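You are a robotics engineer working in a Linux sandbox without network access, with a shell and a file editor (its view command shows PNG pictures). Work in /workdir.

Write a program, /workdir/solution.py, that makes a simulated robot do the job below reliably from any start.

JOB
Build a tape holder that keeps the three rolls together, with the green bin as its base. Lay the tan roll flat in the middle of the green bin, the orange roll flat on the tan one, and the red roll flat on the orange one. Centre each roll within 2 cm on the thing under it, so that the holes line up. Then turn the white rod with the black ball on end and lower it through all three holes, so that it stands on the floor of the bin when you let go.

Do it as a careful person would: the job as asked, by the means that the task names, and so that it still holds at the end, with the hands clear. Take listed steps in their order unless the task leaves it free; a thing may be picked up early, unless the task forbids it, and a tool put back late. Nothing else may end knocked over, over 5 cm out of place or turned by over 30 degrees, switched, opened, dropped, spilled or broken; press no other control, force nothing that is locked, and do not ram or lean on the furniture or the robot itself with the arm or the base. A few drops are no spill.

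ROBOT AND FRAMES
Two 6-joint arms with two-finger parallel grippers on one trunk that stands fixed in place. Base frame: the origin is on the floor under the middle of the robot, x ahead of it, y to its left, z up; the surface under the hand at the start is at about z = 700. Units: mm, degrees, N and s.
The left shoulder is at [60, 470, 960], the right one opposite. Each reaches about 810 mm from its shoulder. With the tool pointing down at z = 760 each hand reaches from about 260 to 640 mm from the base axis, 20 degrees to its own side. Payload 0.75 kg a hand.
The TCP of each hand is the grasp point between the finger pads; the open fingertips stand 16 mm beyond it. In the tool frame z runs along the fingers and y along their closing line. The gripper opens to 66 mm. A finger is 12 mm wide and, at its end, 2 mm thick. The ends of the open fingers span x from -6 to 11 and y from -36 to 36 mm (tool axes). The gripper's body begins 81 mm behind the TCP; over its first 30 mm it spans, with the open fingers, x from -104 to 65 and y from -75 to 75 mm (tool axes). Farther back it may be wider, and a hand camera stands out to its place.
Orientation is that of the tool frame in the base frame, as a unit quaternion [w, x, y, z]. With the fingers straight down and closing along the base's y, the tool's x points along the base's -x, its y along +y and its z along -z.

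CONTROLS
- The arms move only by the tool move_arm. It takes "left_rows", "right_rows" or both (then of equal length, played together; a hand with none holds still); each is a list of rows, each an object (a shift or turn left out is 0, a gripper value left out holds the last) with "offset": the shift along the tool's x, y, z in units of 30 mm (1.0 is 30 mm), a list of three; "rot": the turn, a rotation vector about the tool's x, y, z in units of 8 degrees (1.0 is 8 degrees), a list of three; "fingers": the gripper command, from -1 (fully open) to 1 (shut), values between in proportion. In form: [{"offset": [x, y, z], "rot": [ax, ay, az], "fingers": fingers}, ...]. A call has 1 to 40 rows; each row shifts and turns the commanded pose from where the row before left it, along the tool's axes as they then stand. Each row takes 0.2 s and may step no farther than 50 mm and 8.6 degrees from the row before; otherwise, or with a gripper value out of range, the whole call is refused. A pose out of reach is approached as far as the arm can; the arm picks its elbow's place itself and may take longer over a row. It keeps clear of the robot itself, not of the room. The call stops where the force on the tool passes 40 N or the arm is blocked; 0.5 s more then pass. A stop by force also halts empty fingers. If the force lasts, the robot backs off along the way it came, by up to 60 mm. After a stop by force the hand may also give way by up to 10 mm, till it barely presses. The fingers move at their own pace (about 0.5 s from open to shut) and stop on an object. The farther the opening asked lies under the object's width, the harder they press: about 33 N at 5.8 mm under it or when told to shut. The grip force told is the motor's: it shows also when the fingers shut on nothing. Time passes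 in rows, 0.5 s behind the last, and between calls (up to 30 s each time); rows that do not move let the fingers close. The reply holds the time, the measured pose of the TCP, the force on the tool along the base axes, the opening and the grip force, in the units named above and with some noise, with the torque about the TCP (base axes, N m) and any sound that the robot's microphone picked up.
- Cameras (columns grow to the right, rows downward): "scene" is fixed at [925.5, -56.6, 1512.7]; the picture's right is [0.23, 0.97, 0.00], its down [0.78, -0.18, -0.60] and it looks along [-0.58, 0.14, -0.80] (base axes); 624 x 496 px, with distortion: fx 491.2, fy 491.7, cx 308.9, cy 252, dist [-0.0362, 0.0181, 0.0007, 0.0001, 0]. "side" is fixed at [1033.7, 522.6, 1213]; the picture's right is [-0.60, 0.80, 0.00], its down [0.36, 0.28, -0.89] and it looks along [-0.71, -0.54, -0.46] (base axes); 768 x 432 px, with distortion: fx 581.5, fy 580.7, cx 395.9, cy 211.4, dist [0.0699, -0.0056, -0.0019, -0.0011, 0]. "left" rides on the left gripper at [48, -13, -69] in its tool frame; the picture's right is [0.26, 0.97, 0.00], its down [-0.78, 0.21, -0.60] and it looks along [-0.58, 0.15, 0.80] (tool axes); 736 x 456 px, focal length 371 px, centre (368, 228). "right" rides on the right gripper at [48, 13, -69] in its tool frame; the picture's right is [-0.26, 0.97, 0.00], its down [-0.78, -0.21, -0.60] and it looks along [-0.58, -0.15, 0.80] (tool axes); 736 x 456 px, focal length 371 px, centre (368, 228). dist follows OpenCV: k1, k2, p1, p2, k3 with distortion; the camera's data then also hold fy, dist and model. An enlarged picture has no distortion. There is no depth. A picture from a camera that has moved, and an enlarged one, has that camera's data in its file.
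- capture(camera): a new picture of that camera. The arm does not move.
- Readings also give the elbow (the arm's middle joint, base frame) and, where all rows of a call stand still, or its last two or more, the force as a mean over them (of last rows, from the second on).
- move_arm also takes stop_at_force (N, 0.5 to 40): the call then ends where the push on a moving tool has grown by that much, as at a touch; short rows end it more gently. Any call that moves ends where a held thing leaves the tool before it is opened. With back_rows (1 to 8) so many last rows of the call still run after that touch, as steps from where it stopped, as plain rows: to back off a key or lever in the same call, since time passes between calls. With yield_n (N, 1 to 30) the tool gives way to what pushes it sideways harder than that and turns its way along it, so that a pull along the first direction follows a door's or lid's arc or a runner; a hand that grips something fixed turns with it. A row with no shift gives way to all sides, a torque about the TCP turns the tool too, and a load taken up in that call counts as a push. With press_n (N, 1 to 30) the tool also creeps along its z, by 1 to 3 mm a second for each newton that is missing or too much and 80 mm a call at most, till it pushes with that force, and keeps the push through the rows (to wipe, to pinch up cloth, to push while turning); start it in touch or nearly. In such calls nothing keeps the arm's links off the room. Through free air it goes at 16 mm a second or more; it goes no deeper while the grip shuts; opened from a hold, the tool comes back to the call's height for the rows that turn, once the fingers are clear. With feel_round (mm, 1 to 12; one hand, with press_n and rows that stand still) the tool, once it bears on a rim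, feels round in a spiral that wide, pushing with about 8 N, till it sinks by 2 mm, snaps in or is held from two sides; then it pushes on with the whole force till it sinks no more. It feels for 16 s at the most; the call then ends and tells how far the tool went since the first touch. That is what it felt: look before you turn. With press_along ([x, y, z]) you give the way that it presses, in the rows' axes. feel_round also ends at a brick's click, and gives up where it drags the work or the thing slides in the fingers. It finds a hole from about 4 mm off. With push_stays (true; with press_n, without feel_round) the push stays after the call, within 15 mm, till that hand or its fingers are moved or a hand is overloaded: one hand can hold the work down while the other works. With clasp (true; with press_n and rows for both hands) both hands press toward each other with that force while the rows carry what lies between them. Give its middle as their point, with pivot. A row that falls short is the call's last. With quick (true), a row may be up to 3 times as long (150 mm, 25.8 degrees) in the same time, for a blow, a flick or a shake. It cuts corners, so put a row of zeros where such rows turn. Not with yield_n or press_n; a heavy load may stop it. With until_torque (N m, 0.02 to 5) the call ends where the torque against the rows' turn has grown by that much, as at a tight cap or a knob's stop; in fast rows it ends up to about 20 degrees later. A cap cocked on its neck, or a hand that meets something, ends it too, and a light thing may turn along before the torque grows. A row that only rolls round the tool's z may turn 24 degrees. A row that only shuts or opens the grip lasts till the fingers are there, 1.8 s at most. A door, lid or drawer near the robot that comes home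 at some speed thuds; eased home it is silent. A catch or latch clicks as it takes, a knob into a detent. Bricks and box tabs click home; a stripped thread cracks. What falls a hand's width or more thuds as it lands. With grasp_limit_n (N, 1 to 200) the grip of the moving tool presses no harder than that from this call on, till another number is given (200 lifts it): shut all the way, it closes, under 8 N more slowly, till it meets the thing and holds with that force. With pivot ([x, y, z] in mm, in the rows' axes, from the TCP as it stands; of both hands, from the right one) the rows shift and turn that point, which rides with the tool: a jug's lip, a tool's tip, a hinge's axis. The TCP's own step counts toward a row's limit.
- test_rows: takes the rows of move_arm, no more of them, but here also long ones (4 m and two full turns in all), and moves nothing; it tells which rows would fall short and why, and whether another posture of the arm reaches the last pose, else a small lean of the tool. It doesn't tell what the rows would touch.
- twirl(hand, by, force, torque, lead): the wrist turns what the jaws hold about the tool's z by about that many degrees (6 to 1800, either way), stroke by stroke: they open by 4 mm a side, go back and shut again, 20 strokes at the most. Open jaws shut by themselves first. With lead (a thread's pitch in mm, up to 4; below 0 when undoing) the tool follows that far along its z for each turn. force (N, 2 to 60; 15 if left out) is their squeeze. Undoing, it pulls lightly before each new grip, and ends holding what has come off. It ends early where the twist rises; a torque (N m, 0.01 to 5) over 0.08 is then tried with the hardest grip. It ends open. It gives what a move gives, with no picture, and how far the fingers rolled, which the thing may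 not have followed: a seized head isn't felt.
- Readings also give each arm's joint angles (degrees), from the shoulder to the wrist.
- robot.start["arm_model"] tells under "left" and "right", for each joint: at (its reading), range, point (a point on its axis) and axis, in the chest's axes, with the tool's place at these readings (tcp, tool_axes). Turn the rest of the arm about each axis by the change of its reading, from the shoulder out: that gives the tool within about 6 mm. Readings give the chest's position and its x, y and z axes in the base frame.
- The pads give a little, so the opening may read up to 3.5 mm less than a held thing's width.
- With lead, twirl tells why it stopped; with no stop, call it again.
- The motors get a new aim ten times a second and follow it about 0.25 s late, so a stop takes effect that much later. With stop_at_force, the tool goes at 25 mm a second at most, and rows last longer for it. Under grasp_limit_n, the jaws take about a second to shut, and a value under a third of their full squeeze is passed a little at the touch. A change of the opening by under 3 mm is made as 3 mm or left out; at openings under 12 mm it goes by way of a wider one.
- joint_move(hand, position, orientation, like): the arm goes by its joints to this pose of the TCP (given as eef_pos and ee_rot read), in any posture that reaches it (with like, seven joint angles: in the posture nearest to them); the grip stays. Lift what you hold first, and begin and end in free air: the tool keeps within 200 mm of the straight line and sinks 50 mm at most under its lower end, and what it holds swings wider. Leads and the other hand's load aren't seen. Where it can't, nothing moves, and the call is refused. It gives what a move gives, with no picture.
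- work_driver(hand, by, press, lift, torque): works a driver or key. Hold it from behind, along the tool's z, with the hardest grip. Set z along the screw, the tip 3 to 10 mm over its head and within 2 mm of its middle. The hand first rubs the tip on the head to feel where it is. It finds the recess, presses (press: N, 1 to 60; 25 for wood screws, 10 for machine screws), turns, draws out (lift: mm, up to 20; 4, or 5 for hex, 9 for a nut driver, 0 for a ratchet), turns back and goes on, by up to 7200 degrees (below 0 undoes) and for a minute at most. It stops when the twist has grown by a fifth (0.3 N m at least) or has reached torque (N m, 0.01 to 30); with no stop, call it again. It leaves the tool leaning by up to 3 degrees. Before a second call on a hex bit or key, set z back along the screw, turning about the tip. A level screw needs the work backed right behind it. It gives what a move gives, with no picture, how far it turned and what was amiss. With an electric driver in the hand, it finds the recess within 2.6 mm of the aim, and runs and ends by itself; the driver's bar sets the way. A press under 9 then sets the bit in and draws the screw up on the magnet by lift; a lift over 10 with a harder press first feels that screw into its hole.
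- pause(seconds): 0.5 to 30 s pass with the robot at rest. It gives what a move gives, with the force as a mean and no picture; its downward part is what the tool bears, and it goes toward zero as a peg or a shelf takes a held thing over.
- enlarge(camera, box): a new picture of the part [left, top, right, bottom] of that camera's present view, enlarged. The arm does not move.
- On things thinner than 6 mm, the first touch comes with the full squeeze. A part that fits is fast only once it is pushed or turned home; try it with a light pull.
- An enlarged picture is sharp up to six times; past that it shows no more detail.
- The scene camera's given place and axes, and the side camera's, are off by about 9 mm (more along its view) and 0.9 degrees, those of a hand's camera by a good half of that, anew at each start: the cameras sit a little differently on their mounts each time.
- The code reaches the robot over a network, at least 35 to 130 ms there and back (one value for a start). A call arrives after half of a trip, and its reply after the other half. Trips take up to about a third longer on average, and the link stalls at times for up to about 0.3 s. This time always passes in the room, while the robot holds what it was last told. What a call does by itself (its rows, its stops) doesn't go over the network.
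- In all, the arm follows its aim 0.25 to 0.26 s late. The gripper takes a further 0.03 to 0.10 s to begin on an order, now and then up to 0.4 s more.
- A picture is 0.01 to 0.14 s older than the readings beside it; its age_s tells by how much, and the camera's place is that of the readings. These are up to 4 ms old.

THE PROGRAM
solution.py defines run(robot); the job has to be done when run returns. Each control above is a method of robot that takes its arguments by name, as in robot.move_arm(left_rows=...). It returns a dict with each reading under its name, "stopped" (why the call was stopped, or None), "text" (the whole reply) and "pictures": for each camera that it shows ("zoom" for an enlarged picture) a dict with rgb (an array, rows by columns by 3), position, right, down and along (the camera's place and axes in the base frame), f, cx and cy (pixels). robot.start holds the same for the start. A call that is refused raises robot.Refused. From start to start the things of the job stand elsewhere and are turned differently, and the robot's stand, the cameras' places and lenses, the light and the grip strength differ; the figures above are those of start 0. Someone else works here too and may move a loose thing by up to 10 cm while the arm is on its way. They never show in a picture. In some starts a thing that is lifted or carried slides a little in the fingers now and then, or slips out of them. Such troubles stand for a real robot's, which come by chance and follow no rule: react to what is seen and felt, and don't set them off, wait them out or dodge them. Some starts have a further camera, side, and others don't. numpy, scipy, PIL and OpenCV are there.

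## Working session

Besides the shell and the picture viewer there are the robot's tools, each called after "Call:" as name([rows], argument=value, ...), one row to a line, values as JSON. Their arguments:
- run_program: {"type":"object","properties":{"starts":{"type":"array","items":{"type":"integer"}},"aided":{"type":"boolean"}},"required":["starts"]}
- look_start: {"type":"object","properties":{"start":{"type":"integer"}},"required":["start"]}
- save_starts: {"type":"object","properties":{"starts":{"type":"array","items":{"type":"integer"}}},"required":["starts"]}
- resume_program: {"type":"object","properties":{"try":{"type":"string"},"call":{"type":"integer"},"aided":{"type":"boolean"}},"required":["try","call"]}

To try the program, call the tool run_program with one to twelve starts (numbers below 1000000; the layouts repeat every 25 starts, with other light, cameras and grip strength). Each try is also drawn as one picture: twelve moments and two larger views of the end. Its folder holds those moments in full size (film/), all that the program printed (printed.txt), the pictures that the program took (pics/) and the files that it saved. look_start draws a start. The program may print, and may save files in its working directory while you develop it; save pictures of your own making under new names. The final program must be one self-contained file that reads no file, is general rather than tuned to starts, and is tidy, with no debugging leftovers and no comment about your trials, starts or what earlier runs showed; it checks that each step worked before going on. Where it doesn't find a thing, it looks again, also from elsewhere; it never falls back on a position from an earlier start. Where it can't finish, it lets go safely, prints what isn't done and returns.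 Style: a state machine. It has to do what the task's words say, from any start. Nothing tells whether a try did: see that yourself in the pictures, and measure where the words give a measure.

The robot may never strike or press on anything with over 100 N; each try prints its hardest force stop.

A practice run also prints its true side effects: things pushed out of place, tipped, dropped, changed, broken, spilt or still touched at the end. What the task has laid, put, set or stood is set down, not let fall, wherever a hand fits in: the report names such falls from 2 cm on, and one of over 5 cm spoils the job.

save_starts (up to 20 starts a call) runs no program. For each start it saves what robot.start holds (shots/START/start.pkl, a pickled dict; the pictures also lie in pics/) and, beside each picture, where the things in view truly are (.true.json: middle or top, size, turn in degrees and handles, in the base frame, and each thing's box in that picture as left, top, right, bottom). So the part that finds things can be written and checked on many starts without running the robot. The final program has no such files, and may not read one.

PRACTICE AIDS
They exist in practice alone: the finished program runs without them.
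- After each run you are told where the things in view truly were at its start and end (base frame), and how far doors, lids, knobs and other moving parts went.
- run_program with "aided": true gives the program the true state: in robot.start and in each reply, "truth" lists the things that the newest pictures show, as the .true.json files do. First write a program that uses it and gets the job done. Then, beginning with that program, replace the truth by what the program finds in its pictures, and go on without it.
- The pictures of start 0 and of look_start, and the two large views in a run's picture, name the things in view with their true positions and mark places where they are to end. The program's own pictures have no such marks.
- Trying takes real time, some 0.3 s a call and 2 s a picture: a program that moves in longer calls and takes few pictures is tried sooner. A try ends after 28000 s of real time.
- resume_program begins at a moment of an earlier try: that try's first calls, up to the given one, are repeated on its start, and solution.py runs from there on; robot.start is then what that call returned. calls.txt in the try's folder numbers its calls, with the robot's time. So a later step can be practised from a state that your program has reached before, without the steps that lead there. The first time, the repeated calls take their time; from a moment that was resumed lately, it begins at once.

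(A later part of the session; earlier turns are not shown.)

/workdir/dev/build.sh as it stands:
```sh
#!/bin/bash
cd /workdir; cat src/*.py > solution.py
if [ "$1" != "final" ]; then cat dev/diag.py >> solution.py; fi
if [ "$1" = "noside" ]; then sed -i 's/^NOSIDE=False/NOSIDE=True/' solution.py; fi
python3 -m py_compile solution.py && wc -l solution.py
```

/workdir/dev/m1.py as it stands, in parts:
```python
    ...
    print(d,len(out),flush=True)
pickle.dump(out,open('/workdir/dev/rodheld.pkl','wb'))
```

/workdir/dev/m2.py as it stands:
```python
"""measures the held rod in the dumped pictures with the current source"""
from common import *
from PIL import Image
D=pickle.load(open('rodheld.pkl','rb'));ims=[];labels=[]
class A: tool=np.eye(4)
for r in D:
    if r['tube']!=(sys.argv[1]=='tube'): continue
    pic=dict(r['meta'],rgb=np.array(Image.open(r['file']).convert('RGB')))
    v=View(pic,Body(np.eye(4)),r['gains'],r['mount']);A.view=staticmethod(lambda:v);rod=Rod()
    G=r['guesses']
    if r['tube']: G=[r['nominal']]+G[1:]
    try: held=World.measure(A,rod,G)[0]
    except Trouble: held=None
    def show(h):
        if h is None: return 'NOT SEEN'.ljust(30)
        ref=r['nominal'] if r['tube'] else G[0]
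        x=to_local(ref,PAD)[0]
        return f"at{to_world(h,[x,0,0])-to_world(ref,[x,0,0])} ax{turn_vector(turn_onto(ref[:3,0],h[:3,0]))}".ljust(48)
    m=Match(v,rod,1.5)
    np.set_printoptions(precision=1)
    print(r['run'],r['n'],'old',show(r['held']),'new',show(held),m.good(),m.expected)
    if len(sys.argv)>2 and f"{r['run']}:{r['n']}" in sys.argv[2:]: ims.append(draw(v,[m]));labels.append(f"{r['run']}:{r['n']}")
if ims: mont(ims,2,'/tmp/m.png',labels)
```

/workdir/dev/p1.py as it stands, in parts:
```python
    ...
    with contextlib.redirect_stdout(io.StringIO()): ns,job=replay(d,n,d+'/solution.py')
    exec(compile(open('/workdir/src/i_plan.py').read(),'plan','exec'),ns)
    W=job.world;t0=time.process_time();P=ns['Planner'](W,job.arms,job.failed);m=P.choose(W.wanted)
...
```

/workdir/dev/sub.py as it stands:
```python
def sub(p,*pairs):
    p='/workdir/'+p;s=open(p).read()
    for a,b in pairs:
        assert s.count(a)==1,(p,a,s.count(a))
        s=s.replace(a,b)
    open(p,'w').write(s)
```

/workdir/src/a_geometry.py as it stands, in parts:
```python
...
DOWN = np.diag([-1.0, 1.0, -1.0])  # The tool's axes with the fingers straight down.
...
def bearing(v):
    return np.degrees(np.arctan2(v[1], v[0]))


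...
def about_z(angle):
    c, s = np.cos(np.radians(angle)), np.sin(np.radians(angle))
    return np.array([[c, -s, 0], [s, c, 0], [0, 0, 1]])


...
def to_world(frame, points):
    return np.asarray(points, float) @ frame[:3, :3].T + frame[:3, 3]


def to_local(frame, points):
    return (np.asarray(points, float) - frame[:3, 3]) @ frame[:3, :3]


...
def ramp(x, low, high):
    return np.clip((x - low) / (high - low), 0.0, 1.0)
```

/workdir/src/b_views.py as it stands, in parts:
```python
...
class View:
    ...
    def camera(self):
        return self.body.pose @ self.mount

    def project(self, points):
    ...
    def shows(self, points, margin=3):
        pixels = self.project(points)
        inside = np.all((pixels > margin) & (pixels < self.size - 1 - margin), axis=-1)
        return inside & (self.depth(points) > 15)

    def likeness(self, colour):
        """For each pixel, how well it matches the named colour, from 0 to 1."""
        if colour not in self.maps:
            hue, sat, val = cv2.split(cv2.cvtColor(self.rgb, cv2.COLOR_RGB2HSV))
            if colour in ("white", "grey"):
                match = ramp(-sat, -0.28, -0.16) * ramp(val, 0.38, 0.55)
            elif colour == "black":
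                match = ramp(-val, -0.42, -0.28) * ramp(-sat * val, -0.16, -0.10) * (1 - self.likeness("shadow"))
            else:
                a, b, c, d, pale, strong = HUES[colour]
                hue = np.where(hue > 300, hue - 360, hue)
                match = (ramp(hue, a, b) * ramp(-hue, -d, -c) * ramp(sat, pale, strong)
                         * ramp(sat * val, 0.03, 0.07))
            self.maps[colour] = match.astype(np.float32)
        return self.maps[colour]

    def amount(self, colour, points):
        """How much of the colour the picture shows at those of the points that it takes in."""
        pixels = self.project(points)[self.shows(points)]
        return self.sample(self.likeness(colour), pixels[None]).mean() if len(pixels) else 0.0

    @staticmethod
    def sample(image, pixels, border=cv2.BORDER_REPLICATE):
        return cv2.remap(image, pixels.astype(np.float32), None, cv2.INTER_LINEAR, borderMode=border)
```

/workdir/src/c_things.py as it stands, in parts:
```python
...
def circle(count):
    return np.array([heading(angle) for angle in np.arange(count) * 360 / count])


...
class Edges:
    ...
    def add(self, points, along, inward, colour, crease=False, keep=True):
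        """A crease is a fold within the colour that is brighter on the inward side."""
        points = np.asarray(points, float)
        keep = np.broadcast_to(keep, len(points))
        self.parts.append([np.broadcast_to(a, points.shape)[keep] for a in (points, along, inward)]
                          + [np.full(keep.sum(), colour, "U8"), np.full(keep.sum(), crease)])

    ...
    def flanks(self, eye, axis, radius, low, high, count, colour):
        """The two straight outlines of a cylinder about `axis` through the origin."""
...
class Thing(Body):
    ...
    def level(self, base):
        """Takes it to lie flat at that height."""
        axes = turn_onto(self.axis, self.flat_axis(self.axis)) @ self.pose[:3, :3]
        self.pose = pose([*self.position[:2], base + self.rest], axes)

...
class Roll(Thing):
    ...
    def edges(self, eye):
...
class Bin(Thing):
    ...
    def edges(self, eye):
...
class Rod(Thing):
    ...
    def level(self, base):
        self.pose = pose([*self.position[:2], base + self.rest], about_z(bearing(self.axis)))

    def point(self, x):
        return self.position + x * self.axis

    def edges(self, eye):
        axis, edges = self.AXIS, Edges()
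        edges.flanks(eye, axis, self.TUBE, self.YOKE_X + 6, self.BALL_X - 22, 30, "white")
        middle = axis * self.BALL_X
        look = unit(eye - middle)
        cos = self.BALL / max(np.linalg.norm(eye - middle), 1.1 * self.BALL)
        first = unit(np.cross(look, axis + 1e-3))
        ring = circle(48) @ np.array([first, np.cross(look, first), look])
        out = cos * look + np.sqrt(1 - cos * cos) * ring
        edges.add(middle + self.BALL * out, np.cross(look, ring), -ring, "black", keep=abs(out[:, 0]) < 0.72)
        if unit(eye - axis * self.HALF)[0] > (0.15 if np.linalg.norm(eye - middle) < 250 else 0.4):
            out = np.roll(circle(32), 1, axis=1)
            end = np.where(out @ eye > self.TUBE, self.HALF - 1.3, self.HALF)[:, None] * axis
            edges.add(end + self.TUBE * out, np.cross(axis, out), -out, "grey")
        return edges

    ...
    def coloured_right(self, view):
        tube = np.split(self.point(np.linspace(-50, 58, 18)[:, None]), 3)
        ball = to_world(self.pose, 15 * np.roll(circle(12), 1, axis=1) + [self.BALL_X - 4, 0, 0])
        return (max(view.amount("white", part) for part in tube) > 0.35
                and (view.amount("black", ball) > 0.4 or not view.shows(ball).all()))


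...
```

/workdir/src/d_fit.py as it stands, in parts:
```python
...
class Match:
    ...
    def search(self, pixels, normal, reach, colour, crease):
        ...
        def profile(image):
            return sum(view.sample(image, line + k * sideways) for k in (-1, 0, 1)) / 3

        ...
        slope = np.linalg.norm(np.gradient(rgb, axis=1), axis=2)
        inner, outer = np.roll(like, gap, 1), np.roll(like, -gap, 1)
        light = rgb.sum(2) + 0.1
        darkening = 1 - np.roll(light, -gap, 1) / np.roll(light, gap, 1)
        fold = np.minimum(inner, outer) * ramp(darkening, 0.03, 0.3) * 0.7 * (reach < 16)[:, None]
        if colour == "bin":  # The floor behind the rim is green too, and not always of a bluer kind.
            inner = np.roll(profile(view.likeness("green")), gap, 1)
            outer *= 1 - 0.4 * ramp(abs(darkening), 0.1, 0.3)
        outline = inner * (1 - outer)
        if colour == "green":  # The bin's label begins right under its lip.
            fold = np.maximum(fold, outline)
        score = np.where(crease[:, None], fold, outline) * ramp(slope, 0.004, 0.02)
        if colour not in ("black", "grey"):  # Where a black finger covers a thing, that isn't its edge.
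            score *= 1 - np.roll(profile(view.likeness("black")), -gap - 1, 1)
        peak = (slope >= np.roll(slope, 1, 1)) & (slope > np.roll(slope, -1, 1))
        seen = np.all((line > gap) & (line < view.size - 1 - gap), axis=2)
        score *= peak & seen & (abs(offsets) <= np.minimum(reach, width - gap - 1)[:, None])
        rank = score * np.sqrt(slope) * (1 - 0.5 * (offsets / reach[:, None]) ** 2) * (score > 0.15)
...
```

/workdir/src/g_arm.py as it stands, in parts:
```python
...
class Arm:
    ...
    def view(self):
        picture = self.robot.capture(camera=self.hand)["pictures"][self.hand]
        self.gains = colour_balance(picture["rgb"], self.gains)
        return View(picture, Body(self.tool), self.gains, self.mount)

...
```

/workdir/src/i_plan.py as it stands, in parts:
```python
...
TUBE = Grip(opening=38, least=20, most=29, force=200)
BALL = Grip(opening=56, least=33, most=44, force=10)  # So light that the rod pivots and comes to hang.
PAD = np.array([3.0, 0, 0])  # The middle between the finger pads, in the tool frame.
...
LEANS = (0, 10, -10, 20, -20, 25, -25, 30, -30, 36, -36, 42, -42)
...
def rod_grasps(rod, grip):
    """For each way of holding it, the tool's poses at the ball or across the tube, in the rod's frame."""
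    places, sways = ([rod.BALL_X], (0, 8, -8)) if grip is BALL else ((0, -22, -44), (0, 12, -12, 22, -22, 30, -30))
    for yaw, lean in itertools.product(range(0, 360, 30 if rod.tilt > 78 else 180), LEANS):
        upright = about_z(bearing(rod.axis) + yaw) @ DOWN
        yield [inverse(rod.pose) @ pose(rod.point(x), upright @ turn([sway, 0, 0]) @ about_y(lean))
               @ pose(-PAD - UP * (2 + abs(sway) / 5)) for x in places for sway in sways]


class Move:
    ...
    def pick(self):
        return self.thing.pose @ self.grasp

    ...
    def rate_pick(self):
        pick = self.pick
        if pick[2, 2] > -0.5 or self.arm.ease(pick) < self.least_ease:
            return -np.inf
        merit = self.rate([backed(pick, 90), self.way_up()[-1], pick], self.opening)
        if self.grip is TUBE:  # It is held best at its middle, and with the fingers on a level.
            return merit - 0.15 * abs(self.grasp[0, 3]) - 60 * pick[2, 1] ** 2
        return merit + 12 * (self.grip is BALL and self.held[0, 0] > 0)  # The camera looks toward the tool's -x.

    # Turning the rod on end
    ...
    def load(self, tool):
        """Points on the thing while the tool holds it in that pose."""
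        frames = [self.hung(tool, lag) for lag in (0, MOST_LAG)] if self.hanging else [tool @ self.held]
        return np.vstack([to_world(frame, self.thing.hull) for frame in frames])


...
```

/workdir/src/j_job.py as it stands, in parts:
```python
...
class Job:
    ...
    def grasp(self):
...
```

```bash
cd /workdir && cat > /tmp/e3.py <<'EOF'
import sys,os;sys.path.insert(0,'/workdir/dev')
from sub import sub
os.chdir('/workdir')
sub('src/b_views.py',
("""            if colour in ("white", "grey"):
                match = ramp(-sat, -0.28, -0.16) * ramp(val, 0.38, 0.55)
""","""            if colour == "pale":
                match = ramp(-sat, -0.28, -0.16) * ramp(val, 0.15, 0.25)
            elif colour in ("white", "grey"):
                match = self.likeness("pale") * ramp(val, 0.38, 0.55)
"""),
("""    def amount(self, colour, points):
        \"\"\"How much of the colour the picture shows at those of the points that it takes in.\"\"\"
        pixels = self.project(points)[self.shows(points)]
        return self.sample(self.likeness(colour), pixels[None]).mean() if len(pixels) else 0.0
""","""    def amount(self, colour, points, best=1.0):
        \"\"\"How much of the colour the picture shows at the points that it takes in, or at the best share of them.\"\"\"
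        pixels = self.project(points)[self.shows(points)]
        if not len(pixels):
            return 0.0
        return np.sort(self.sample(self.likeness(colour), pixels[None])[0])[int(len(pixels) * (1 - best)):].mean()
"""))
sub('src/c_things.py',
("""        tube = np.split(self.point(np.linspace(-50, 58, 18)[:, None]), 3)
        ball = to_world(self.pose, 15 * np.roll(circle(12), 1, axis=1) + [self.BALL_X - 4, 0, 0])
        return (max(view.amount("white", part) for part in tube) > 0.35
                and (view.amount("black", ball) > 0.4 or not view.shows(ball).all()))
""","""        tube = self.point(np.linspace(-50, 58, 18)[:, None])
        ball = self.point(self.BALL_X) + 14 * circle(12) @ view.camera[:3, :3].T
        return (view.amount("white", tube, best=0.3) > 0.4
                and (view.amount("black", ball, best=0.5) > 0.55 or not view.shows(ball).all()))
"""))
sub('src/d_fit.py',
("""        outline = inner * (1 - outer)
""","""        if colour == "white":  # The tube is shiny, and dark where it mirrors a finger.
            pale = profile(view.likeness("pale"))
            inner, outer = np.maximum(inner, 0.6 * np.roll(pale, gap, 1)), np.roll(pale, -gap, 1)
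        outline = inner * (1 - outer)
"""))
sub('src/i_plan.py',
("""    places, sways = ([rod.BALL_X], (0, 8, -8)) if grip is BALL else ((0, -22, -44), (0, 12, -12, 22, -22, 30, -30))
    for yaw, lean in itertools.product(range(0, 360, 30 if rod.tilt > 78 else 180), LEANS):
        upright = about_z(bearing(rod.axis) + yaw) @ DOWN
""","""    sways = (0, 8, -8) if grip is BALL else (0, 12, -12, 22, -22, 30, -30)
    for yaw, lean in itertools.product(range(0, 360, 30 if rod.tilt > 78 else 180), LEANS):
        upright = about_z(bearing(rod.axis) + yaw) @ DOWN
        places = [rod.BALL_X] if grip is BALL else (0, 22, 44) if yaw else (0, -22, -44)  # Most of it stays in sight.
"""),
("""        if self.grip is TUBE:  # It is held best at its middle, and with the fingers on a level.
            return merit - 0.15 * abs(self.grasp[0, 3]) - 60 * pick[2, 1] ** 2
        return merit + 12 * (self.grip is BALL and self.held[0, 0] > 0)  # The camera looks toward the tool's -x.
""","""        foot_in_sight = self.held[0, 0] > 0  # The camera looks toward the tool's -x.
        if self.grip is TUBE:  # It is held best at its middle and with level fingers, and seen best by its ball.
            return merit - 0.15 * abs(self.grasp[0, 3]) - 60 * pick[2, 1] ** 2 - 15 * foot_in_sight
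        return merit + 12 * (self.grip is BALL and foot_in_sight)
"""))
EOF
python3 /tmp/e3.py; cd dev; python3 m2.py tube 022_start10:134 022_start10:158 022_start8:133 022_start8:136 | cut -c1-15,68-; cp /tmp/m.png /tmp/m1.png
```

```text
022_start19 138  new at[-0.3  0.5  2. ] ax[ 0.  -0.3  0.3]            70 83
022_start19 142  new at[-0.9  0.5  2.1] ax[ 0.  -0.2  0.2]            74 86
022_start19 145  new at[0.6 0.5 1.6] ax[ 0.  -0.2  0.3]               80 88
022_start19 148  new at[-2.3  0.5  2.5] ax[ 0.  -0.1  0.2]            76 88
022_start19 152  new at[-1.6  0.4  1.7] ax[-0.   2.4 -0.1]            75 89
022_start8 130  new at[-2.4  0.4 -3.1] ax[ -0.2 -21.3   1. ]         24 29
022_start8 133  new at[-0.8  1.1 -0.1] ax[  0.3 -16.5  -1.5]         21 24
022_start8 136  new at[-2.   0.5 -3.2] ax[ -0.  -22.7   0.1]         24 28
022_start8 139  new at[-1.9  0.4 -3.2] ax[ -0.  -23.1   0.3]         26 29
022_start8 142  new at[-0.4  0.6 -1.1] ax[  0.1 -18.5  -0.7]         24 27
022_start8 145  new at[-1.   0.5 -1.1] ax[  0.  -12.7  -0.2]         21 25
022_start22 180  new at[-2.2  0.3 -0.1] ax[-0.   7.  -0.2]            78 88
022_start22 185  new at[-1.7  0.3 -0.2] ax[-0.   6.9 -0.2]            76 83
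022_start22 188  new at[-3.5  0.3  0.3] ax[-0.   7.  -0.2]            79 83
022_start22 191  new at[-1.5  0.5 -0.3] ax[0.  6.8 0. ]               78 85
022_start22 195  new at[-1.5  0.4 -0.4] ax[-0.   7.1 -0.2]            79 86
022_start10 130  new at[ 0.   0.4 -0.2] ax[ 0.1  0.5 -0.3]            36 36
022_start10 134  new at[0.1 0.7 0.3] ax[ 0.2 -5.2 -1. ]               33 36
022_start10 137  new at[1.5 0.7 0.9] ax[ 0.2 -5.3 -1. ]               34 36
022_start10 141  new at[ 2.2  0.6 -0.3] ax[  0.  -14.2  -0.1]         32 35
022_start10 144  new at[ 0.4  0.5 -1.4] ax[  0.1 -12.5  -0.5]         32 37
022_start10 148  new at[ 0.5  0.7 -1.4] ax[  0.2 -15.3  -1. ]         34 35
022_start10 151  new at[-0.4  0.7 -1.9] ax[ -0.  -19.5   0.1]         32 37
022_start10 154  new at[ 0.1  0.7 -1.7] ax[  0.  -18.4  -0.2]         33 37
022_start10 158                   14 36
022_start10 160                   14 33
022_start10 162 -0. ] ax[ -0.  -17.4   0.2]         20 34
022_start10 181  new at[1.4 0.4 0. ] ax[ 0.  -0.3  0.1]               53 58
022_start10 184  new at[-0.1  0.5  0.3] ax[-0.   0.1  0.1]            55 60
022_start10 187  new at[-0.2  0.4 -0. ] ax[-0.   0.1  0.1]            50 60
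022_start10 190  new at[ 0.2  0.3 -0.4] ax[-0.   0.3 -0.1]            49 59
021_start14 124  new at[-1.4  1.3  0.1] ax[-0.  -0.2  0.2]            40 41
021_start14 128  new at[-1.4  1.3 -0.5] ax[-0.  -4.3  0. ]            40 42
021_start14 131  new at[ 0.7  1.3 -0.1] ax[-0.  -3.5 -0.1]            40 40
021_start14 134  new at[-0.9  1.2 -0.5] ax[-0.  -4.5  0.1]            40 41
021_start14 137  new at[ 0.8  1.3 -0.3] ax[-0.  -4.1 -0.1]            39 40
021_start16 140  new at[ 1.1  0.7 -1. ] ax[-0.   0.1  0.1]            36 40
021_start16 144  new at[2.2 1.2 1.2] ax[ 0.2  5.4 -1.2]               35 37
021_start16 147  new at[-1.2  0.8 -1.2] ax[-0.  -0.3  0.1]            38 41
021_start16 150  new at[ 1.1  0.7 -1. ] ax[-0.  -0.1  0.1]            36 37
021_start16 154  new at[-1.4  1.3 -1.6] ax[-0.3 -5.2  1.6]            32 37
021_start35 123  new at[ 1.7  0.4 -0.1] ax[-0.1 -0.4  0.4]            39 46
021_start35 127  new at[2.8 0.5 0.7] ax[-0.1 -0.7  0.4]               41 47
021_start35 130  new at[1.8 0.4 0.5] ax[-0.1 -0.8  0.4]               44 47
021_start35 133  new at[ 2.1  0.4 -0. ] ax[-0.   0.6  0.3]            42 46
021_start35 136  new at[1.6 0.4 0.1] ax[-0.1  0.2  0.4]               41 45
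021_start35 139  new at[0.5 0.4 0. ] ax[-0.1  1.5  0.4]               45 48
```

View /tmp/m1.png

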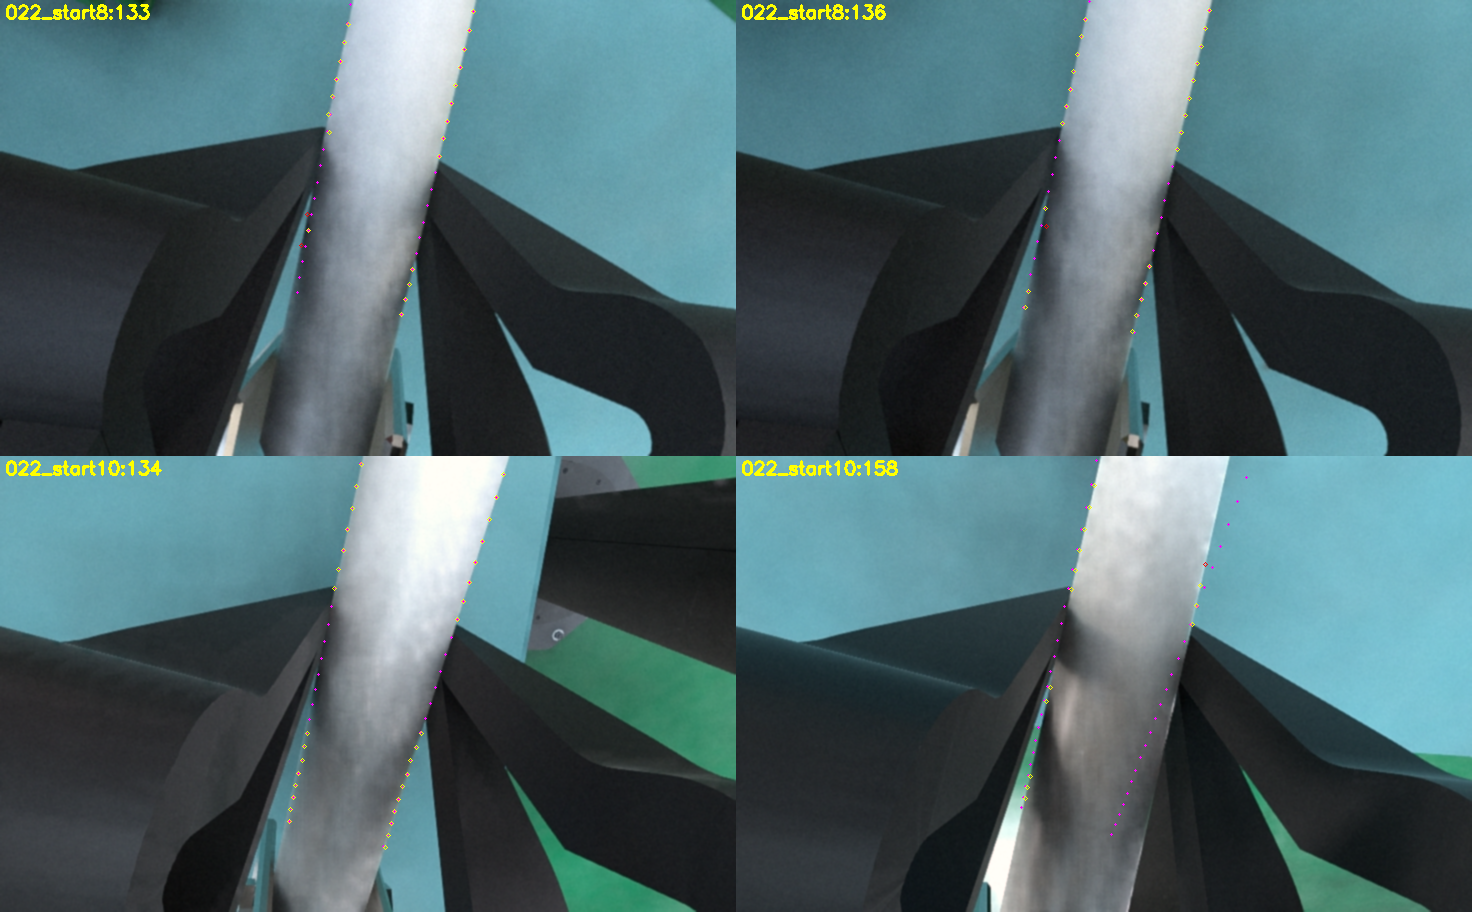

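```bash
cd /workdir && cat > /tmp/e4.py <<'EOF'
import sys,os;sys.path.insert(0,'/workdir/dev')
from sub import sub
os.chdir('/workdir')
sub('src/c_things.py',
("""        edges.flanks(eye, axis, self.TUBE, self.YOKE_X + 6, self.BALL_X - 22, 30, "white")
""","""        count = 30 if np.linalg.norm(eye) > 110 else 60
        edges.flanks(eye, axis, self.TUBE, self.YOKE_X + 6, self.BALL_X - 22, count, "white")
"""))
EOF
python3 /tmp/e4.py; cd dev; python3 m2.py tube | cut -c1-15,68- | grep -E 'start(8|10)'; python3 - <<'EOF'
from common import *
D=pickle.load(open('rodheld.pkl','rb'))
seen=set()
for r in D:
    k=(r['run'],round(to_local(r['nominal'],PAD)[0]))
    if r['tube'] and k not in seen: seen.add(k);print(k,r['n'],r['nominal'][:3,0])
EOF
python3 m2.py ball | cut -c1-140
```

```text
022_start8 130  new at[-3.1  0.4 -2.8] ax[ -0.  -16.7   0.1]         48 57
022_start8 133  new at[-0.8  1.1 -0.1] ax[  0.3 -16.6  -1.5]         45 50
022_start8 136  new at[2.  1.2 2.4] ax[  0.5 -11.3  -2.7]            37 41
022_start8 139  new at[-2.2  0.5 -3.1] ax[  0.  -21.7  -0.1]         51 59
022_start8 142  new at[-2.3  0.5 -3. ] ax[  0.  -21.4  -0.1]         52 59
022_start8 145  new at[3.2 0.9 2.9] ax[ 0.2 -7.1 -1.3]               36 36
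022_start10 130  new at[-1.2  0.5 -0.3] ax[ 0.  -0.7 -0.1]            74 74
022_start10 134  new at[1.1 0.8 0.7] ax[ 0.1 -6.3 -0.8]               65 72
022_start10 137  new at[-0.4  0.7  0.1] ax[ 0.1 -6.5 -0.8]            67 72
022_start10 141  new at[ 0.4  0.5 -1.4] ax[  0.  -13.5  -0.2]         66 74
022_start10 144  new at[ 0.4  0.5 -1.4] ax[  0.  -13.5  -0.2]         66 74
022_start10 148  new at[-0.4  0.7 -1.8] ax[  0.  -18.8  -0. ]         69 74
022_start10 151  new at[ 0.5  0.7 -1.4] ax[  0.1 -17.6  -0.3]         64 72
022_start10 154  new at[-0.4  0.7 -1.9] ax[  0.  -19.1  -0. ]         66 74
022_start10 158.5] ax[ -0.1 -24.5   0.4]            41 58
022_start10 160 -1.2] ax[ -0.1 -25.4   0.4]         40 56
022_start10 162 -1. ] ax[ -0.1 -25.2   0.4]         40 55
022_start10 181  new at[ 1.5  0.3 -0.4] ax[ 0.  -0.1  0. ]            93 98
022_start10 184  new at[0.1 0.5 0.2] ax[-0.   0.1  0. ]               92 99
022_start10 187  new at[ 1.5  0.4 -0.3] ax[-0.   0.2 -0. ]            88 98
022_start10 190  new at[ 0.7  0.4 -0.2] ax[ 0. -0. -0.]               87 97
('022_start19', -45) 138 [-0.98  0.    0.17]
('022_start8', -23) 130 [0.98 0.   0.17]
('022_start22', -45) 180 [-0.98 -0.    0.17]
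('022_start10', 0) 130 [0.98 0.   0.17]
('021_start14', 0) 124 [ 1. -0.  0.]
('021_start16', -1) 140 [ 0.98 -0.    0.17]
('021_start35', 1) 123 [-0.98  0.   -0.17]
022_start19 179 old at[-3.9  0.5 -0.7] ax[0.4 2.3 0.4]               new at[-3.9  0.5 -0.7] ax[0.4 2.3 0.4]               50 67
022_start19 184 old at[-0.1 -0.   0.1] ax[ 0.1 -0.2  0.1]            new at[-0.1 -0.   0.1] ax[ 0.1 -0.2  0.1]            52 65
022_start19 187 old at[-0.  0. -0.] ax[-0.1 -0.1 -0.1]               new at[-0.  0. -0.] ax[-0.1 -0.1 -0.1]               49 65
022_start19 190 old at[-0.  0. -0.] ax[-0.1 -0.2 -0.1]               new at[-0.  0. -0.] ax[-0.1 -0.2 -0.1]               47 66
022_start19 193 old at[-0.1  0.   0.1] ax[-0.1 -0.1 -0.1]            new at[-0.1  0.   0.1] ax[-0.1 -0.1 -0.1]            53 63
022_start19 197 old at[-0.4  0.3  0.6] ax[-0.2 -0.8 -0.2]            new at[-0.4  0.3  0.6] ax[-0.2 -0.8 -0.2]            58 61
022_start8 167 old at[-2.4 -0.5 -0.9] ax[8.6 2.9 4.9]               new at[-2.4 -0.5 -0.9] ax[8.6 2.9 4.9]               46 67
022_start8 171 old at[0.2 0.2 0.2] ax[-0.4  0.9 -0. ]               new at[0.2 0.2 0.2] ax[-0.4  0.9 -0. ]               52 66
022_start8 174 old at[-0. -0. -0.] ax[ 0.  -0.1 -0. ]               new at[-0. -0. -0.] ax[ 0.  -0.1 -0. ]               55 67
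022_start8 177 old at[-0.  0.  0.] ax[ 0.  -0.2 -0. ]               new at[-0.  0.  0.] ax[ 0.  -0.2 -0. ]               56 66
022_start8 180 old at[-0. -0. -0.] ax[ 0.1 -0.2 -0. ]               new at[-0. -0. -0.] ax[ 0.1 -0.2 -0. ]               56 65
022_start8 183 old at[-0.3  0.1  0.4] ax[-0.  -0.4 -0.1]            new at[-0.3  0.1  0.4] ax[-0.  -0.4 -0.1]            55 63
022_start8 187 old at[-0.   0.   0.1] ax[ 0.  -0.2 -0. ]            new at[-0.   0.   0.1] ax[ 0.  -0.2 -0. ]            52 59
022_start8 191 old at[-0.1  0.5  0.2] ax[ 0.3 -1.5 -0.1]            new at[-0.1  0.5  0.2] ax[ 0.3 -1.5 -0.1]            57 57
022_start22 220 old at[-6.4  0.2 -0.5] ax[7.9 3.2 5.7]               new at[-6.4  0.2 -0.5] ax[7.9 3.2 5.7]               50 66
022_start22 225 old at[-0.1  0.   0.1] ax[-0.1 -0.  -0.1]            new at[-0.1  0.   0.1] ax[-0.1 -0.  -0.1]            53 60
022_start22 228 old at[ 0.  0. -0.] ax[-0.  0. -0.]                  new at[ 0.  0. -0.] ax[-0.  0. -0.]                  56 61
022_start22 231 old at[ 0. -0.  0.] ax[0. 0. 0.]                     new at[ 0. -0.  0.] ax[0. 0. 0.]                     56 60
022_start22 235 old at[ 0.  0. -0.] ax[-0.  0. -0.]                  new at[ 0.  0. -0.] ax[-0.  0. -0.]                  55 60
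022_start22 238 old at[-0.  0.  0.] ax[0. 0. 0.]                     new at[-0.  0.  0.] ax[0. 0. 0.]                     58 63
022_start22 241 old at[-0.1  0.   0.1] ax[-0.1  0.1 -0. ]            new at[-0.1  0.   0.1] ax[-0.1  0.1 -0. ]            61 63
022_start22 244 old at[-0.1  0.1 -0.1] ax[ 0.  -1.1 -0.2]            new at[-0.1  0.1 -0.1] ax[ 0.  -1.1 -0.2]            49 52
022_start10 211 old at[-5.6 -1.5  4.6] ax[-1.6 10.9 -0.1]            new at[-5.6 -1.5  4.6] ax[-1.6 10.9 -0.1]            75 117
022_start10 213 old at[-0.7 -0.2  0.6] ax[-0.   0.1 -0. ]            new at[-0.6 -0.1  0.5] ax[ 0.   0.1 -0. ]            81 116
022_start10 215 old at[-1.1 -0.1 -0.2] ax[-0.9  8.  -0.2]            new at[-1.1 -0.1 -0.2] ax[-0.9  8.  -0.2]            84 118
022_start10 217 old at[-0.6 -0.1 -0.5] ax[-1.8  7.  -0.5]            new at[-0.6 -0.1 -0.5] ax[-1.8  7.  -0.5]            80 115
022_start10 222 old at[0.  0.2 0. ] ax[-0.6  0.6 -0.1]               new at[0.  0.1 0.1] ax[ 0.5 -0.7  0.1]               61 108
022_start10 225 old at[-0.3 -0.1  0.4] ax[-0.3  2.8 -0.2]            new at[-0.3 -0.2  0.5] ax[0.8 1.5 0. ]               60 107
022_start10 229 old at[-0.3 -0.2  0.4] ax[0.8 1.5 0. ]               new at[-0.3 -0.2  0.4] ax[0.7 1.5 0. ]               56 102
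022_start10 232 old at[-0.1 -0.   0.1] ax[-0. -0.  0.]               new at[-0.2 -0.   0.2] ax[-0.1 -0.  -0. ]            53 93
022_start10 235 old at[-0.2  0.1  0.2] ax[-1.2 -0.4 -0.2]            new at[-0.1  0.   0.2] ax[-1.   1.3 -0.2]            73 99
022_start10 239 old at[-0.4 -0.4 -0.1] ax[ 0.5 -0.1  0.1]            new at[-0.4 -0.3 -0.2] ax[0.2 0.2 0. ]               63 93
021_start14 161 old at[-5.8  1.8 -0.2] ax[1.  5.2 0.6]               new at[-5.8  1.8 -0.2] ax[1.  5.2 0.6]               40 63
021_start14 163 old at[ 0.7  0.1 -1. ] ax[0.  1.6 0. ]               new at[ 0.7  0.1 -1. ] ax[0.  1.6 0. ]               42 61
021_start14 168 old at[1.7 0.2 0.3] ax[ 0.2 10.   0.3]               new at[1.7 0.2 0.3] ax[ 0.2 10.   0.3]               44 67
021_start14 171 old at[ 0.   0.  -0.1] ax[-0.1 -0.4 -0.1]            new at[ 0.   0.  -0.1] ax[-0.1 -0.4 -0.1]            47 65
021_start14 174 old at[-0.2  0.   0.2] ax[-0.  -0.5 -0.1]            new at[-0.2  0.   0.2] ax[-0.  -0.5 -0.1]            47 63
021_start14 177 old at[-0.1  0.   0. ] ax[-0.  -0.4 -0.1]            new at[-0.1  0.   0. ] ax[-0.  -0.4 -0.1]            50 60
021_start14 180 old at[-0.1  0.   0.1] ax[-0.1 -0.1 -0. ]            new at[-0.1  0.   0.1] ax[-0.1 -0.1 -0. ]            51 59
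021_start14 184 old at[-0.4  0.1  0.2] ax[-0.  -1.  -0.1]            new at[-0.4  0.1  0.2] ax[-0.  -1.  -0.1]            47 55
021_start16 175 old at[-6.9  1.6  0.2] ax[1.  2.4 0.3]               new at[-6.9  1.6  0.2] ax[1.  2.4 0.3]               44 90
021_start16 180 old at[ 1.4 -1.9 -1.3] ax[9.1 2.  2.7]               new at[ 1.3 -1.9 -1.3] ax[9.2 2.  2.7]               50 86
021_start16 183 old at[ 0. -0. -0.] ax[0.  0.1 0. ]                  new at[ 0. -0. -0.] ax[0.3 0.2 0.1]                  59 81
021_start16 186 old at[-0.1 -0.   0.1] ax[0.3 0.2 0.1]               new at[-0.1 -0.   0.1] ax[0.3 0.3 0.1]               57 79
021_start16 189 old at[ 0.1 -0.1 -0. ] ax[0.2 0.1 0.1]               new at[ 0.1 -0.1 -0. ] ax[0.2 0.1 0.1]               61 82
021_start16 192 old at[ 0. -0. -0.] ax[0.2 0.1 0.1]                  new at[ 0.  -0.  -0.1] ax[0.2 0.1 0.1]               60 77
021_start16 197 old at[-1.6 -3.7 -5. ] ax[9.1 1.4 1.3]               new at[-1.5 -3.4 -5.1] ax[8.2 5.8 0.9]               53 64
021_start35 163 old at[-3.8 -0.9  2.4] ax[-0.6  6.6 -0.1]            new at[-3.7 -0.9  2.4] ax[-0.7  6.6 -0.1]            82 117
021_start35 165 old at[-0.4 -0.1 -0.2] ax[-0.8  6.5 -0.2]            new at[-0.4 -0.  -0.2] ax[-0.9  6.5 -0.2]            75 112
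021_start35 170 old at[ 0.1  0.1 -0. ] ax[-0.1 -0.1 -0. ]            new at[ 0.1  0.1 -0. ] ax[-0.2 -0.1 -0. ]            67 101
021_start35 173 old at[-0.  0.  0.] ax[-0.1  0.8 -0. ]               new at[ 0. -0.  0.] ax[0.3 0.3 0. ]                  61 105
021_start35 176 old at[-0.  -0.1  0. ] ax[ 0.7 -0.   0.1]            new at[-0.1 -0.1  0.1] ax[0.4 0.3 0. ]               61 101
021_start35 179 old at[-0.1 -0.   0.1] ax[ 0.3 -0.3  0. ]            new at[-0.1  0.   0.1] ax[-0.   0.1 -0. ]            56 91
021_start35 182 old at[-0.3  0.1  0.2] ax[-0.9 -1.  -0.1]            new at[-0.   0.1  0.1] ax[-0.4  0.4 -0.1]            56 84
021_start35 186 old at[0.1 0.  0. ] ax[ 0.1 -0.1  0. ]               new at[ 0.2  0.  -0.1] ax[0.4 0.6 0. ]               55 71
022_start12 148 old at[-3.1  2.9 -1.6] ax[1.6 4.4 1.2]               new at[-3.1  2.9 -1.6] ax[1.6 4.4 1.2]               44 69
022_start12 152 old at[-0.1 -0.1  0.2] ax[0.1 0.3 0.1]               new at[-0.1 -0.1  0.2] ax[0.1 0.3 0.1]               46 60
022_start12 155 old at[ 0.5  0.8 -0.2] ax[ 0.6 -0.5  0.4]            new at[ 0.5  0.8 -0.2] ax[ 0.6 -0.5  0.4]            47 66
022_start12 158 old at[ 0.  -0.  -0.1] ax[ 0.  -0.1  0. ]            new at[ 0.  -0.  -0.1] ax[ 0.  -0.1  0. ]            49 63
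022_start12 161 old at[0.1 0.8 0.5] ax[0.7 0.1 0.5]                  new at[0.1 0.8 0.5] ax[0.7 0.1 0.5]                  51 63
022_start12 164 old at[ 0.1 -0.1 -0.2] ax[ 0.1 -0.4 -0. ]            new at[ 0.1 -0.1 -0.2] ax[ 0.1 -0.4 -0. ]            48 63
022_start12 167 old at[-0.  0. -0.] ax[ 0.  -0.1  0. ]               new at[-0.  0. -0.] ax[ 0.  -0.1  0. ]               54 59
022_start12 170 old at[-0.1  0.1  0.2] ax[ 0.1 -0.7 -0.1]            new at[-0.1  0.1  0.2] ax[ 0.1 -0.7 -0.1]            48 49
022_start15 148 old at[-3.9  0.7 -1.9] ax[7.3 5.2 6.6]               new at[-3.9  0.7 -1.9] ax[7.3 5.2 6.6]               56 66
022_start15 153 old at[-0. -0.  0.] ax[0.1 0.3 0.2]                  new at[-0. -0.  0.] ax[0.1 0.3 0.2]                  63 65
022_start15 156 old at[-0.1  0.   0. ] ax[ 0.1 -0.7 -0.1]            new at[-0.1  0.   0. ] ax[ 0.1 -0.7 -0.1]            62 64
022_start15 159 old at[-0. -0. -0.] ax[ 0.1 -0.5 -0. ]               new at[-0. -0. -0.] ax[ 0.1 -0.5 -0. ]               61 63
022_start15 162 old at[-0. -0.  0.] ax[ 0.1 -0.4 -0. ]               new at[-0. -0.  0.] ax[ 0.1 -0.4 -0. ]               60 62
022_start15 165 old at[-0.1  0.   0.1] ax[ 0.1 -0.4 -0. ]            new at[-0.1  0.   0.1] ax[ 0.1 -0.4 -0. ]            55 58
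022_start15 169 old at[-0.   0.2  0. ] ax[0.  0.1 0. ]               new at[-0.   0.2  0. ] ax[0.  0.1 0. ]               50 52
```

```bash
cd /workdir && dev/build.sh
```

```text
2066 solution.py
```

Call:
run_program(starts=[100,101,102,103,104,105,106,107,108,109,110,111], aided=true)

```text
start 100: the program ran to its end; ended at 399 s after 327 calls; force stops 0; side effects: none; picture: runs/023_start100/film.png
truly, at the start (base frame, mm): tape roll middle [399.0, 306.0, 724.0], turned 146.0 degrees; first green parts bin top [425.0, 69.0, 706.0], turned 160.0 degrees; marking tape roll middle [349.0, -123.0, 725.0], turned 112.0 degrees; warning tape roll middle [617.0, -86.0, 724.0], turned 75.0 degrees; downrod middle [574.0, 274.0, 721.0], turned -132.0 degrees; parts bin middle [425.0, 69.0, 730.0], turned 160.0 degrees
truly, at the end (base frame, mm): tape roll middle [429.0, 77.0, 730.0], turned 155.0 degrees; marking tape roll middle [432.0, 76.0, 779.0], turned 86.0 degrees; warning tape roll middle [432.0, 77.0, 828.0], turned 91.0 degrees; downrod middle [432.0, 77.0, 806.0], turned -98.0 degrees
Trouble in LIFT: the left arm was stopped in row 4 (left hand): the held thing left the tool; the commanded pose is now the measured one
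Trouble in CARRY: the left arm was stopped in row 5 (left hand): the held thing left the tool; the commanded pose is now the measured one
Trouble in LIFT: the left arm was stopped in row 6 (left hand): the held thing left the tool; the commanded pose is now the measured one
The tape holder is built.
cpu 57 s True

start 101: the program ran to its end; ended at 259 s after 232 calls; force stops 0; side effects: none; picture: runs/023_start101/film.png
truly, at the start (base frame, mm): tape roll middle [312.0, 306.0, 724.0], turned -58.0 degrees; first green parts bin top [330.0, 23.0, 706.0], turned -90.0 degrees; marking tape roll middle [305.0, -136.0, 725.0], turned -173.0 degrees; warning tape roll middle [566.0, -196.0, 724.0], turned -22.0 degrees; downrod middle [575.0, 143.0, 721.0], turned 134.0 degrees; parts bin middle [330.0, 23.0, 730.0], turned -90.0 degrees
truly, at the end (base frame, mm): tape roll middle [326.0, 22.0, 730.0], turned -127.0 degrees; marking tape roll middle [330.0, 24.0, 779.0], turned 126.0 degrees; warning tape roll middle [326.0, 23.0, 828.0], turned 18.0 degrees; downrod middle [325.0, 23.0, 806.0], turned 22.0 degrees
Trouble in APPROACH: the left hand's camera doesn't show the tan roll where it was
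The tape holder is built.
cpu 48 s True

start 102: the program ran to its end; ended at 229 s after 220 calls; force stops 0; side effects: none; picture: runs/023_start102/film.png
truly, at the start (base frame, mm): tape roll middle [379.0, 184.0, 724.0], turned -48.0 degrees; first green parts bin top [368.0, -39.0, 706.0], turned -102.0 degrees; marking tape roll middle [367.0, -300.0, 725.0], turned -89.0 degrees; warning tape roll middle [625.0, -288.0, 724.0], turned 0.0 degrees; downrod middle [569.0, 204.0, 721.0], turned 153.0 degrees; parts bin middle [368.0, -39.0, 730.0], turned -102.0 degrees; tape measure middle [750.0, -262.0, 733.0], turned -90.0 degrees
truly, at the end (base frame, mm): tape roll middle [362.0, -34.0, 730.0], turned 44.0 degrees; marking tape roll middle [362.0, -31.0, 779.0], turned 8.0 degrees; warning tape roll middle [363.0, -33.0, 828.0], turned 33.0 degrees; downrod middle [362.0, -36.0, 806.0], turned 171.0 degrees
The tape holder is built.
cpu 43 s True

start 103: the program ran to its end; ended at 274 s after 227 calls; force stops 0; side effects: none; picture: runs/023_start103/film.png
truly, at the start (base frame, mm): tape roll middle [344.0, 265.0, 724.0], turned -168.0 degrees; first green parts bin top [326.0, 55.0, 706.0], turned 6.0 degrees; marking tape roll middle [349.0, -133.0, 725.0], turned -54.0 degrees; warning tape roll middle [539.0, -66.0, 724.0], turned -21.0 degrees; downrod middle [511.0, 257.0, 721.0], turned 128.0 degrees; parts bin middle [326.0, 55.0, 730.0], turned 6.0 degrees; tape measure middle [700.0, -137.0, 733.0], turned -90.0 degrees
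truly, at the end (base frame, mm): tape roll middle [327.0, 58.0, 730.0], turned -173.0 degrees; marking tape roll middle [327.0, 56.0, 779.0], turned -65.0 degrees; warning tape roll middle [327.0, 58.0, 828.0], turned -5.0 degrees; downrod middle [327.0, 57.0, 806.0], turned 111.0 degrees
The tape holder is built.
cpu 46 s True

start 104: the program ran to its end; ended at 256 s after 208 calls; force stops 0; side effects: none; picture: runs/023_start104/film.png
truly, at the start (base frame, mm): tape roll middle [384.0, 119.0, 724.0], turned 151.0 degrees; first green parts bin top [385.0, -70.0, 706.0], turned -154.0 degrees; marking tape roll middle [362.0, -262.0, 725.0], turned 94.0 degrees; warning tape roll middle [551.0, -300.0, 724.0], turned -125.0 degrees; downrod middle [546.0, 131.0, 721.0], turned 90.0 degrees; parts bin middle [385.0, -70.0, 730.0], turned -154.0 degrees
truly, at the end (base frame, mm): tape roll middle [383.0, -66.0, 730.0], turned -117.0 degrees; first green parts bin top [384.0, -68.0, 706.0], turned -153.0 degrees; marking tape roll middle [385.0, -69.0, 779.0], turned 99.0 degrees; warning tape roll middle [384.0, -69.0, 828.0], turned -87.0 degrees; downrod middle [385.0, -74.0, 806.0], turned -137.0 degrees
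The tape holder is built.
cpu 44 s True

start 105: the program ran to its end; ended at 412 s after 337 calls; force stops 0; side effects: none; picture: runs/023_start105/film.png
truly, at the start (base frame, mm): tape roll middle [324.0, 312.0, 724.0], turned 49.0 degrees; first green parts bin top [475.0, 81.0, 706.0], turned -172.0 degrees; marking tape roll middle [376.0, -215.0, 725.0], turned 157.0 degrees; warning tape roll middle [562.0, -197.0, 724.0], turned 96.0 degrees; downrod middle [470.0, 298.0, 721.0], turned -74.0 degrees; parts bin middle [475.0, 81.0, 730.0], turned -172.0 degrees; tape measure middle [700.0, -143.0, 733.0], turned -90.0 degrees
truly, at the end (base frame, mm): tape roll middle [473.0, 86.0, 730.0], turned -136.0 degrees; marking tape roll middle [474.0, 83.0, 779.0], turned -101.0 degrees; warning tape roll middle [474.0, 85.0, 828.0], turned 137.0 degrees; downrod middle [473.0, 87.0, 806.0], turned 110.0 degrees
Trouble in CARRY: the left arm was stopped in row 5 (left hand): the held thing left the tool; the commanded pose is now the measured one
The tape holder is built.
cpu 73 s True

start 106: the program ran to its end; ended at 230 s after 206 calls; force stops 0; side effects: none; picture: runs/023_start106/film.png
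truly, at the start (base frame, mm): tape roll middle [333.0, 260.0, 724.0], turned -134.0 degrees; first green parts bin top [330.0, 8.0, 706.0], turned -90.0 degrees; marking tape roll middle [308.0, -236.0, 725.0], turned -148.0 degrees; warning tape roll middle [573.0, -192.0, 724.0], turned -56.0 degrees; downrod middle [502.0, 178.0, 721.0], turned -64.0 degrees; parts bin middle [330.0, 8.0, 730.0], turned -90.0 degrees
truly, at the end (base frame, mm): tape roll middle [339.0, 9.0, 730.0], turned -18.0 degrees; marking tape roll middle [340.0, 8.0, 779.0], turned 162.0 degrees; warning tape roll middle [338.0, 10.0, 828.0], turned -18.0 degrees; downrod middle [338.0, 9.0, 806.0], turned -19.0 degrees
Trouble in UPEND: the rod isn't seen in the fingers
The tape holder is built.
cpu 45 s True

start 107: the program ran to its end; ended at 285 s after 271 calls; force stops 0; side effects: none; picture: runs/023_start107/film.png
truly, at the start (base frame, mm): tape roll middle [365.0, 148.0, 724.0], turned -118.0 degrees; first green parts bin top [389.0, -45.0, 706.0], turned -90.0 degrees; marking tape roll middle [356.0, -311.0, 725.0], turned 156.0 degrees; warning tape roll middle [636.0, -235.0, 724.0], turned -63.0 degrees; downrod middle [573.0, 91.0, 721.0], turned 82.0 degrees; parts bin middle [389.0, -45.0, 730.0], turned -90.0 degrees
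truly, at the end (base frame, mm): tape roll middle [384.0, -44.0, 730.0], turned -127.0 degrees; marking tape roll middle [387.0, -44.0, 779.0], turned 123.0 degrees; warning tape roll middle [385.0, -44.0, 828.0], turned -31.0 degrees; downrod middle [385.0, -44.0, 806.0], turned -169.0 degrees
truly, parts that move: front side flap of the ninth fan carton turns from 0 (shut) to 194 (open) degrees: 194 at the start, 194 to 194 on the way, 194 at the end
Trouble in APPROACH: the right hand's camera doesn't show the red roll where it was
The tape holder is built.
cpu 51 s True

start 108: the program ran to its end; ended at 324 s after 299 calls; force stops 0; side effects: none; picture: runs/023_start108/film.png
truly, at the start (base frame, mm): tape roll middle [435.0, 275.0, 724.0], turned 42.0 degrees; first green parts bin top [430.0, 61.0, 706.0], turned -90.0 degrees; marking tape roll middle [437.0, -198.0, 725.0], turned 26.0 degrees; warning tape roll middle [581.0, -180.0, 724.0], turned -2.0 degrees; downrod middle [572.0, 146.0, 721.0], turned -105.0 degrees; parts bin middle [430.0, 61.0, 730.0], turned -90.0 degrees
truly, at the end (base frame, mm): tape roll middle [438.0, 62.0, 730.0], turned 162.0 degrees; marking tape roll middle [436.0, 62.0, 779.0], turned 129.0 degrees; warning tape roll middle [438.0, 62.0, 828.0], turned 17.0 degrees; downrod middle [435.0, 62.0, 806.0], turned -12.0 degrees
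Trouble in APPROACH: the right hand's camera doesn't show the orange roll where it was
The tape holder is built.
cpu 61 s True

start 109: the program ran to its end; ended at 305 s after 252 calls; force stops 0; side effects: none; picture: runs/023_start109/film.png
truly, at the start (base frame, mm): tape roll middle [343.0, 408.0, 724.0], turned 174.0 degrees; first green parts bin top [339.0, 145.0, 706.0], turned 94.0 degrees; marking tape roll middle [376.0, -38.0, 725.0], turned -29.0 degrees; warning tape roll middle [568.0, -78.0, 724.0], turned 12.0 degrees; downrod middle [522.0, 314.0, 721.0], turned 16.0 degrees; parts bin middle [339.0, 145.0, 730.0], turned 94.0 degrees
truly, at the end (base frame, mm): tape roll middle [331.0, 143.0, 730.0], turned 95.0 degrees; marking tape roll middle [332.0, 141.0, 779.0], turned -49.0 degrees; warning tape roll middle [333.0, 141.0, 828.0], turned 34.0 degrees; downrod middle [332.0, 138.0, 806.0], turned -133.0 degrees
The tape holder is built.
cpu 63 s True

start 110: the program ran to its end; ended at 306 s after 266 calls; force stops 0; side effects: none; picture: runs/023_start110/film.png
truly, at the start (base frame, mm): tape roll middle [370.0, -11.0, 724.0], turned -90.0 degrees; first green parts bin top [463.0, -202.0, 706.0], turned 41.0 degrees; marking tape roll middle [354.0, -408.0, 725.0], turned -72.0 degrees; warning tape roll middle [543.0, -430.0, 724.0], turned 73.0 degrees; downrod middle [453.0, 111.0, 721.0], turned -10.0 degrees; parts bin middle [463.0, -202.0, 730.0], turned 41.0 degrees
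truly, at the end (base frame, mm): tape roll middle [458.0, -200.0, 730.0], turned -70.0 degrees; marking tape roll middle [460.0, -202.0, 779.0], turned -33.0 degrees; warning tape roll middle [459.0, -201.0, 828.0], turned 104.0 degrees; downrod middle [458.0, -201.0, 806.0], turned 12.0 degrees; parts bin middle [457.0, -202.0, 730.0], turned 40.0 degrees
The tape holder is built.
cpu 53 s True

start 111: the program ran to its end; ended at 233 s after 206 calls; force stops 0; side effects: none; picture: runs/023_start111/film.png
truly, at the start (base frame, mm): tape roll middle [344.0, 288.0, 724.0], turned 106.0 degrees; first green parts bin top [344.0, 70.0, 706.0], turned -91.0 degrees; marking tape roll middle [418.0, -220.0, 725.0], turned -14.0 degrees; warning tape roll middle [552.0, -67.0, 724.0], turned -175.0 degrees; downrod middle [571.0, 242.0, 721.0], turned -92.0 degrees; parts bin middle [344.0, 70.0, 730.0], turned -91.0 degrees
truly, at the end (base frame, mm): tape roll middle [337.0, 70.0, 730.0], turned 16.0 degrees; first green parts bin top [339.0, 69.0, 706.0], turned -92.0 degrees; marking tape roll middle [337.0, 69.0, 779.0], turned -128.0 degrees; warning tape roll middle [337.0, 71.0, 828.0], turned -145.0 degrees; downrod middle [335.0, 75.0, 806.0], turned 162.0 degrees
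The tape holder is built.
cpu 45 s True
```

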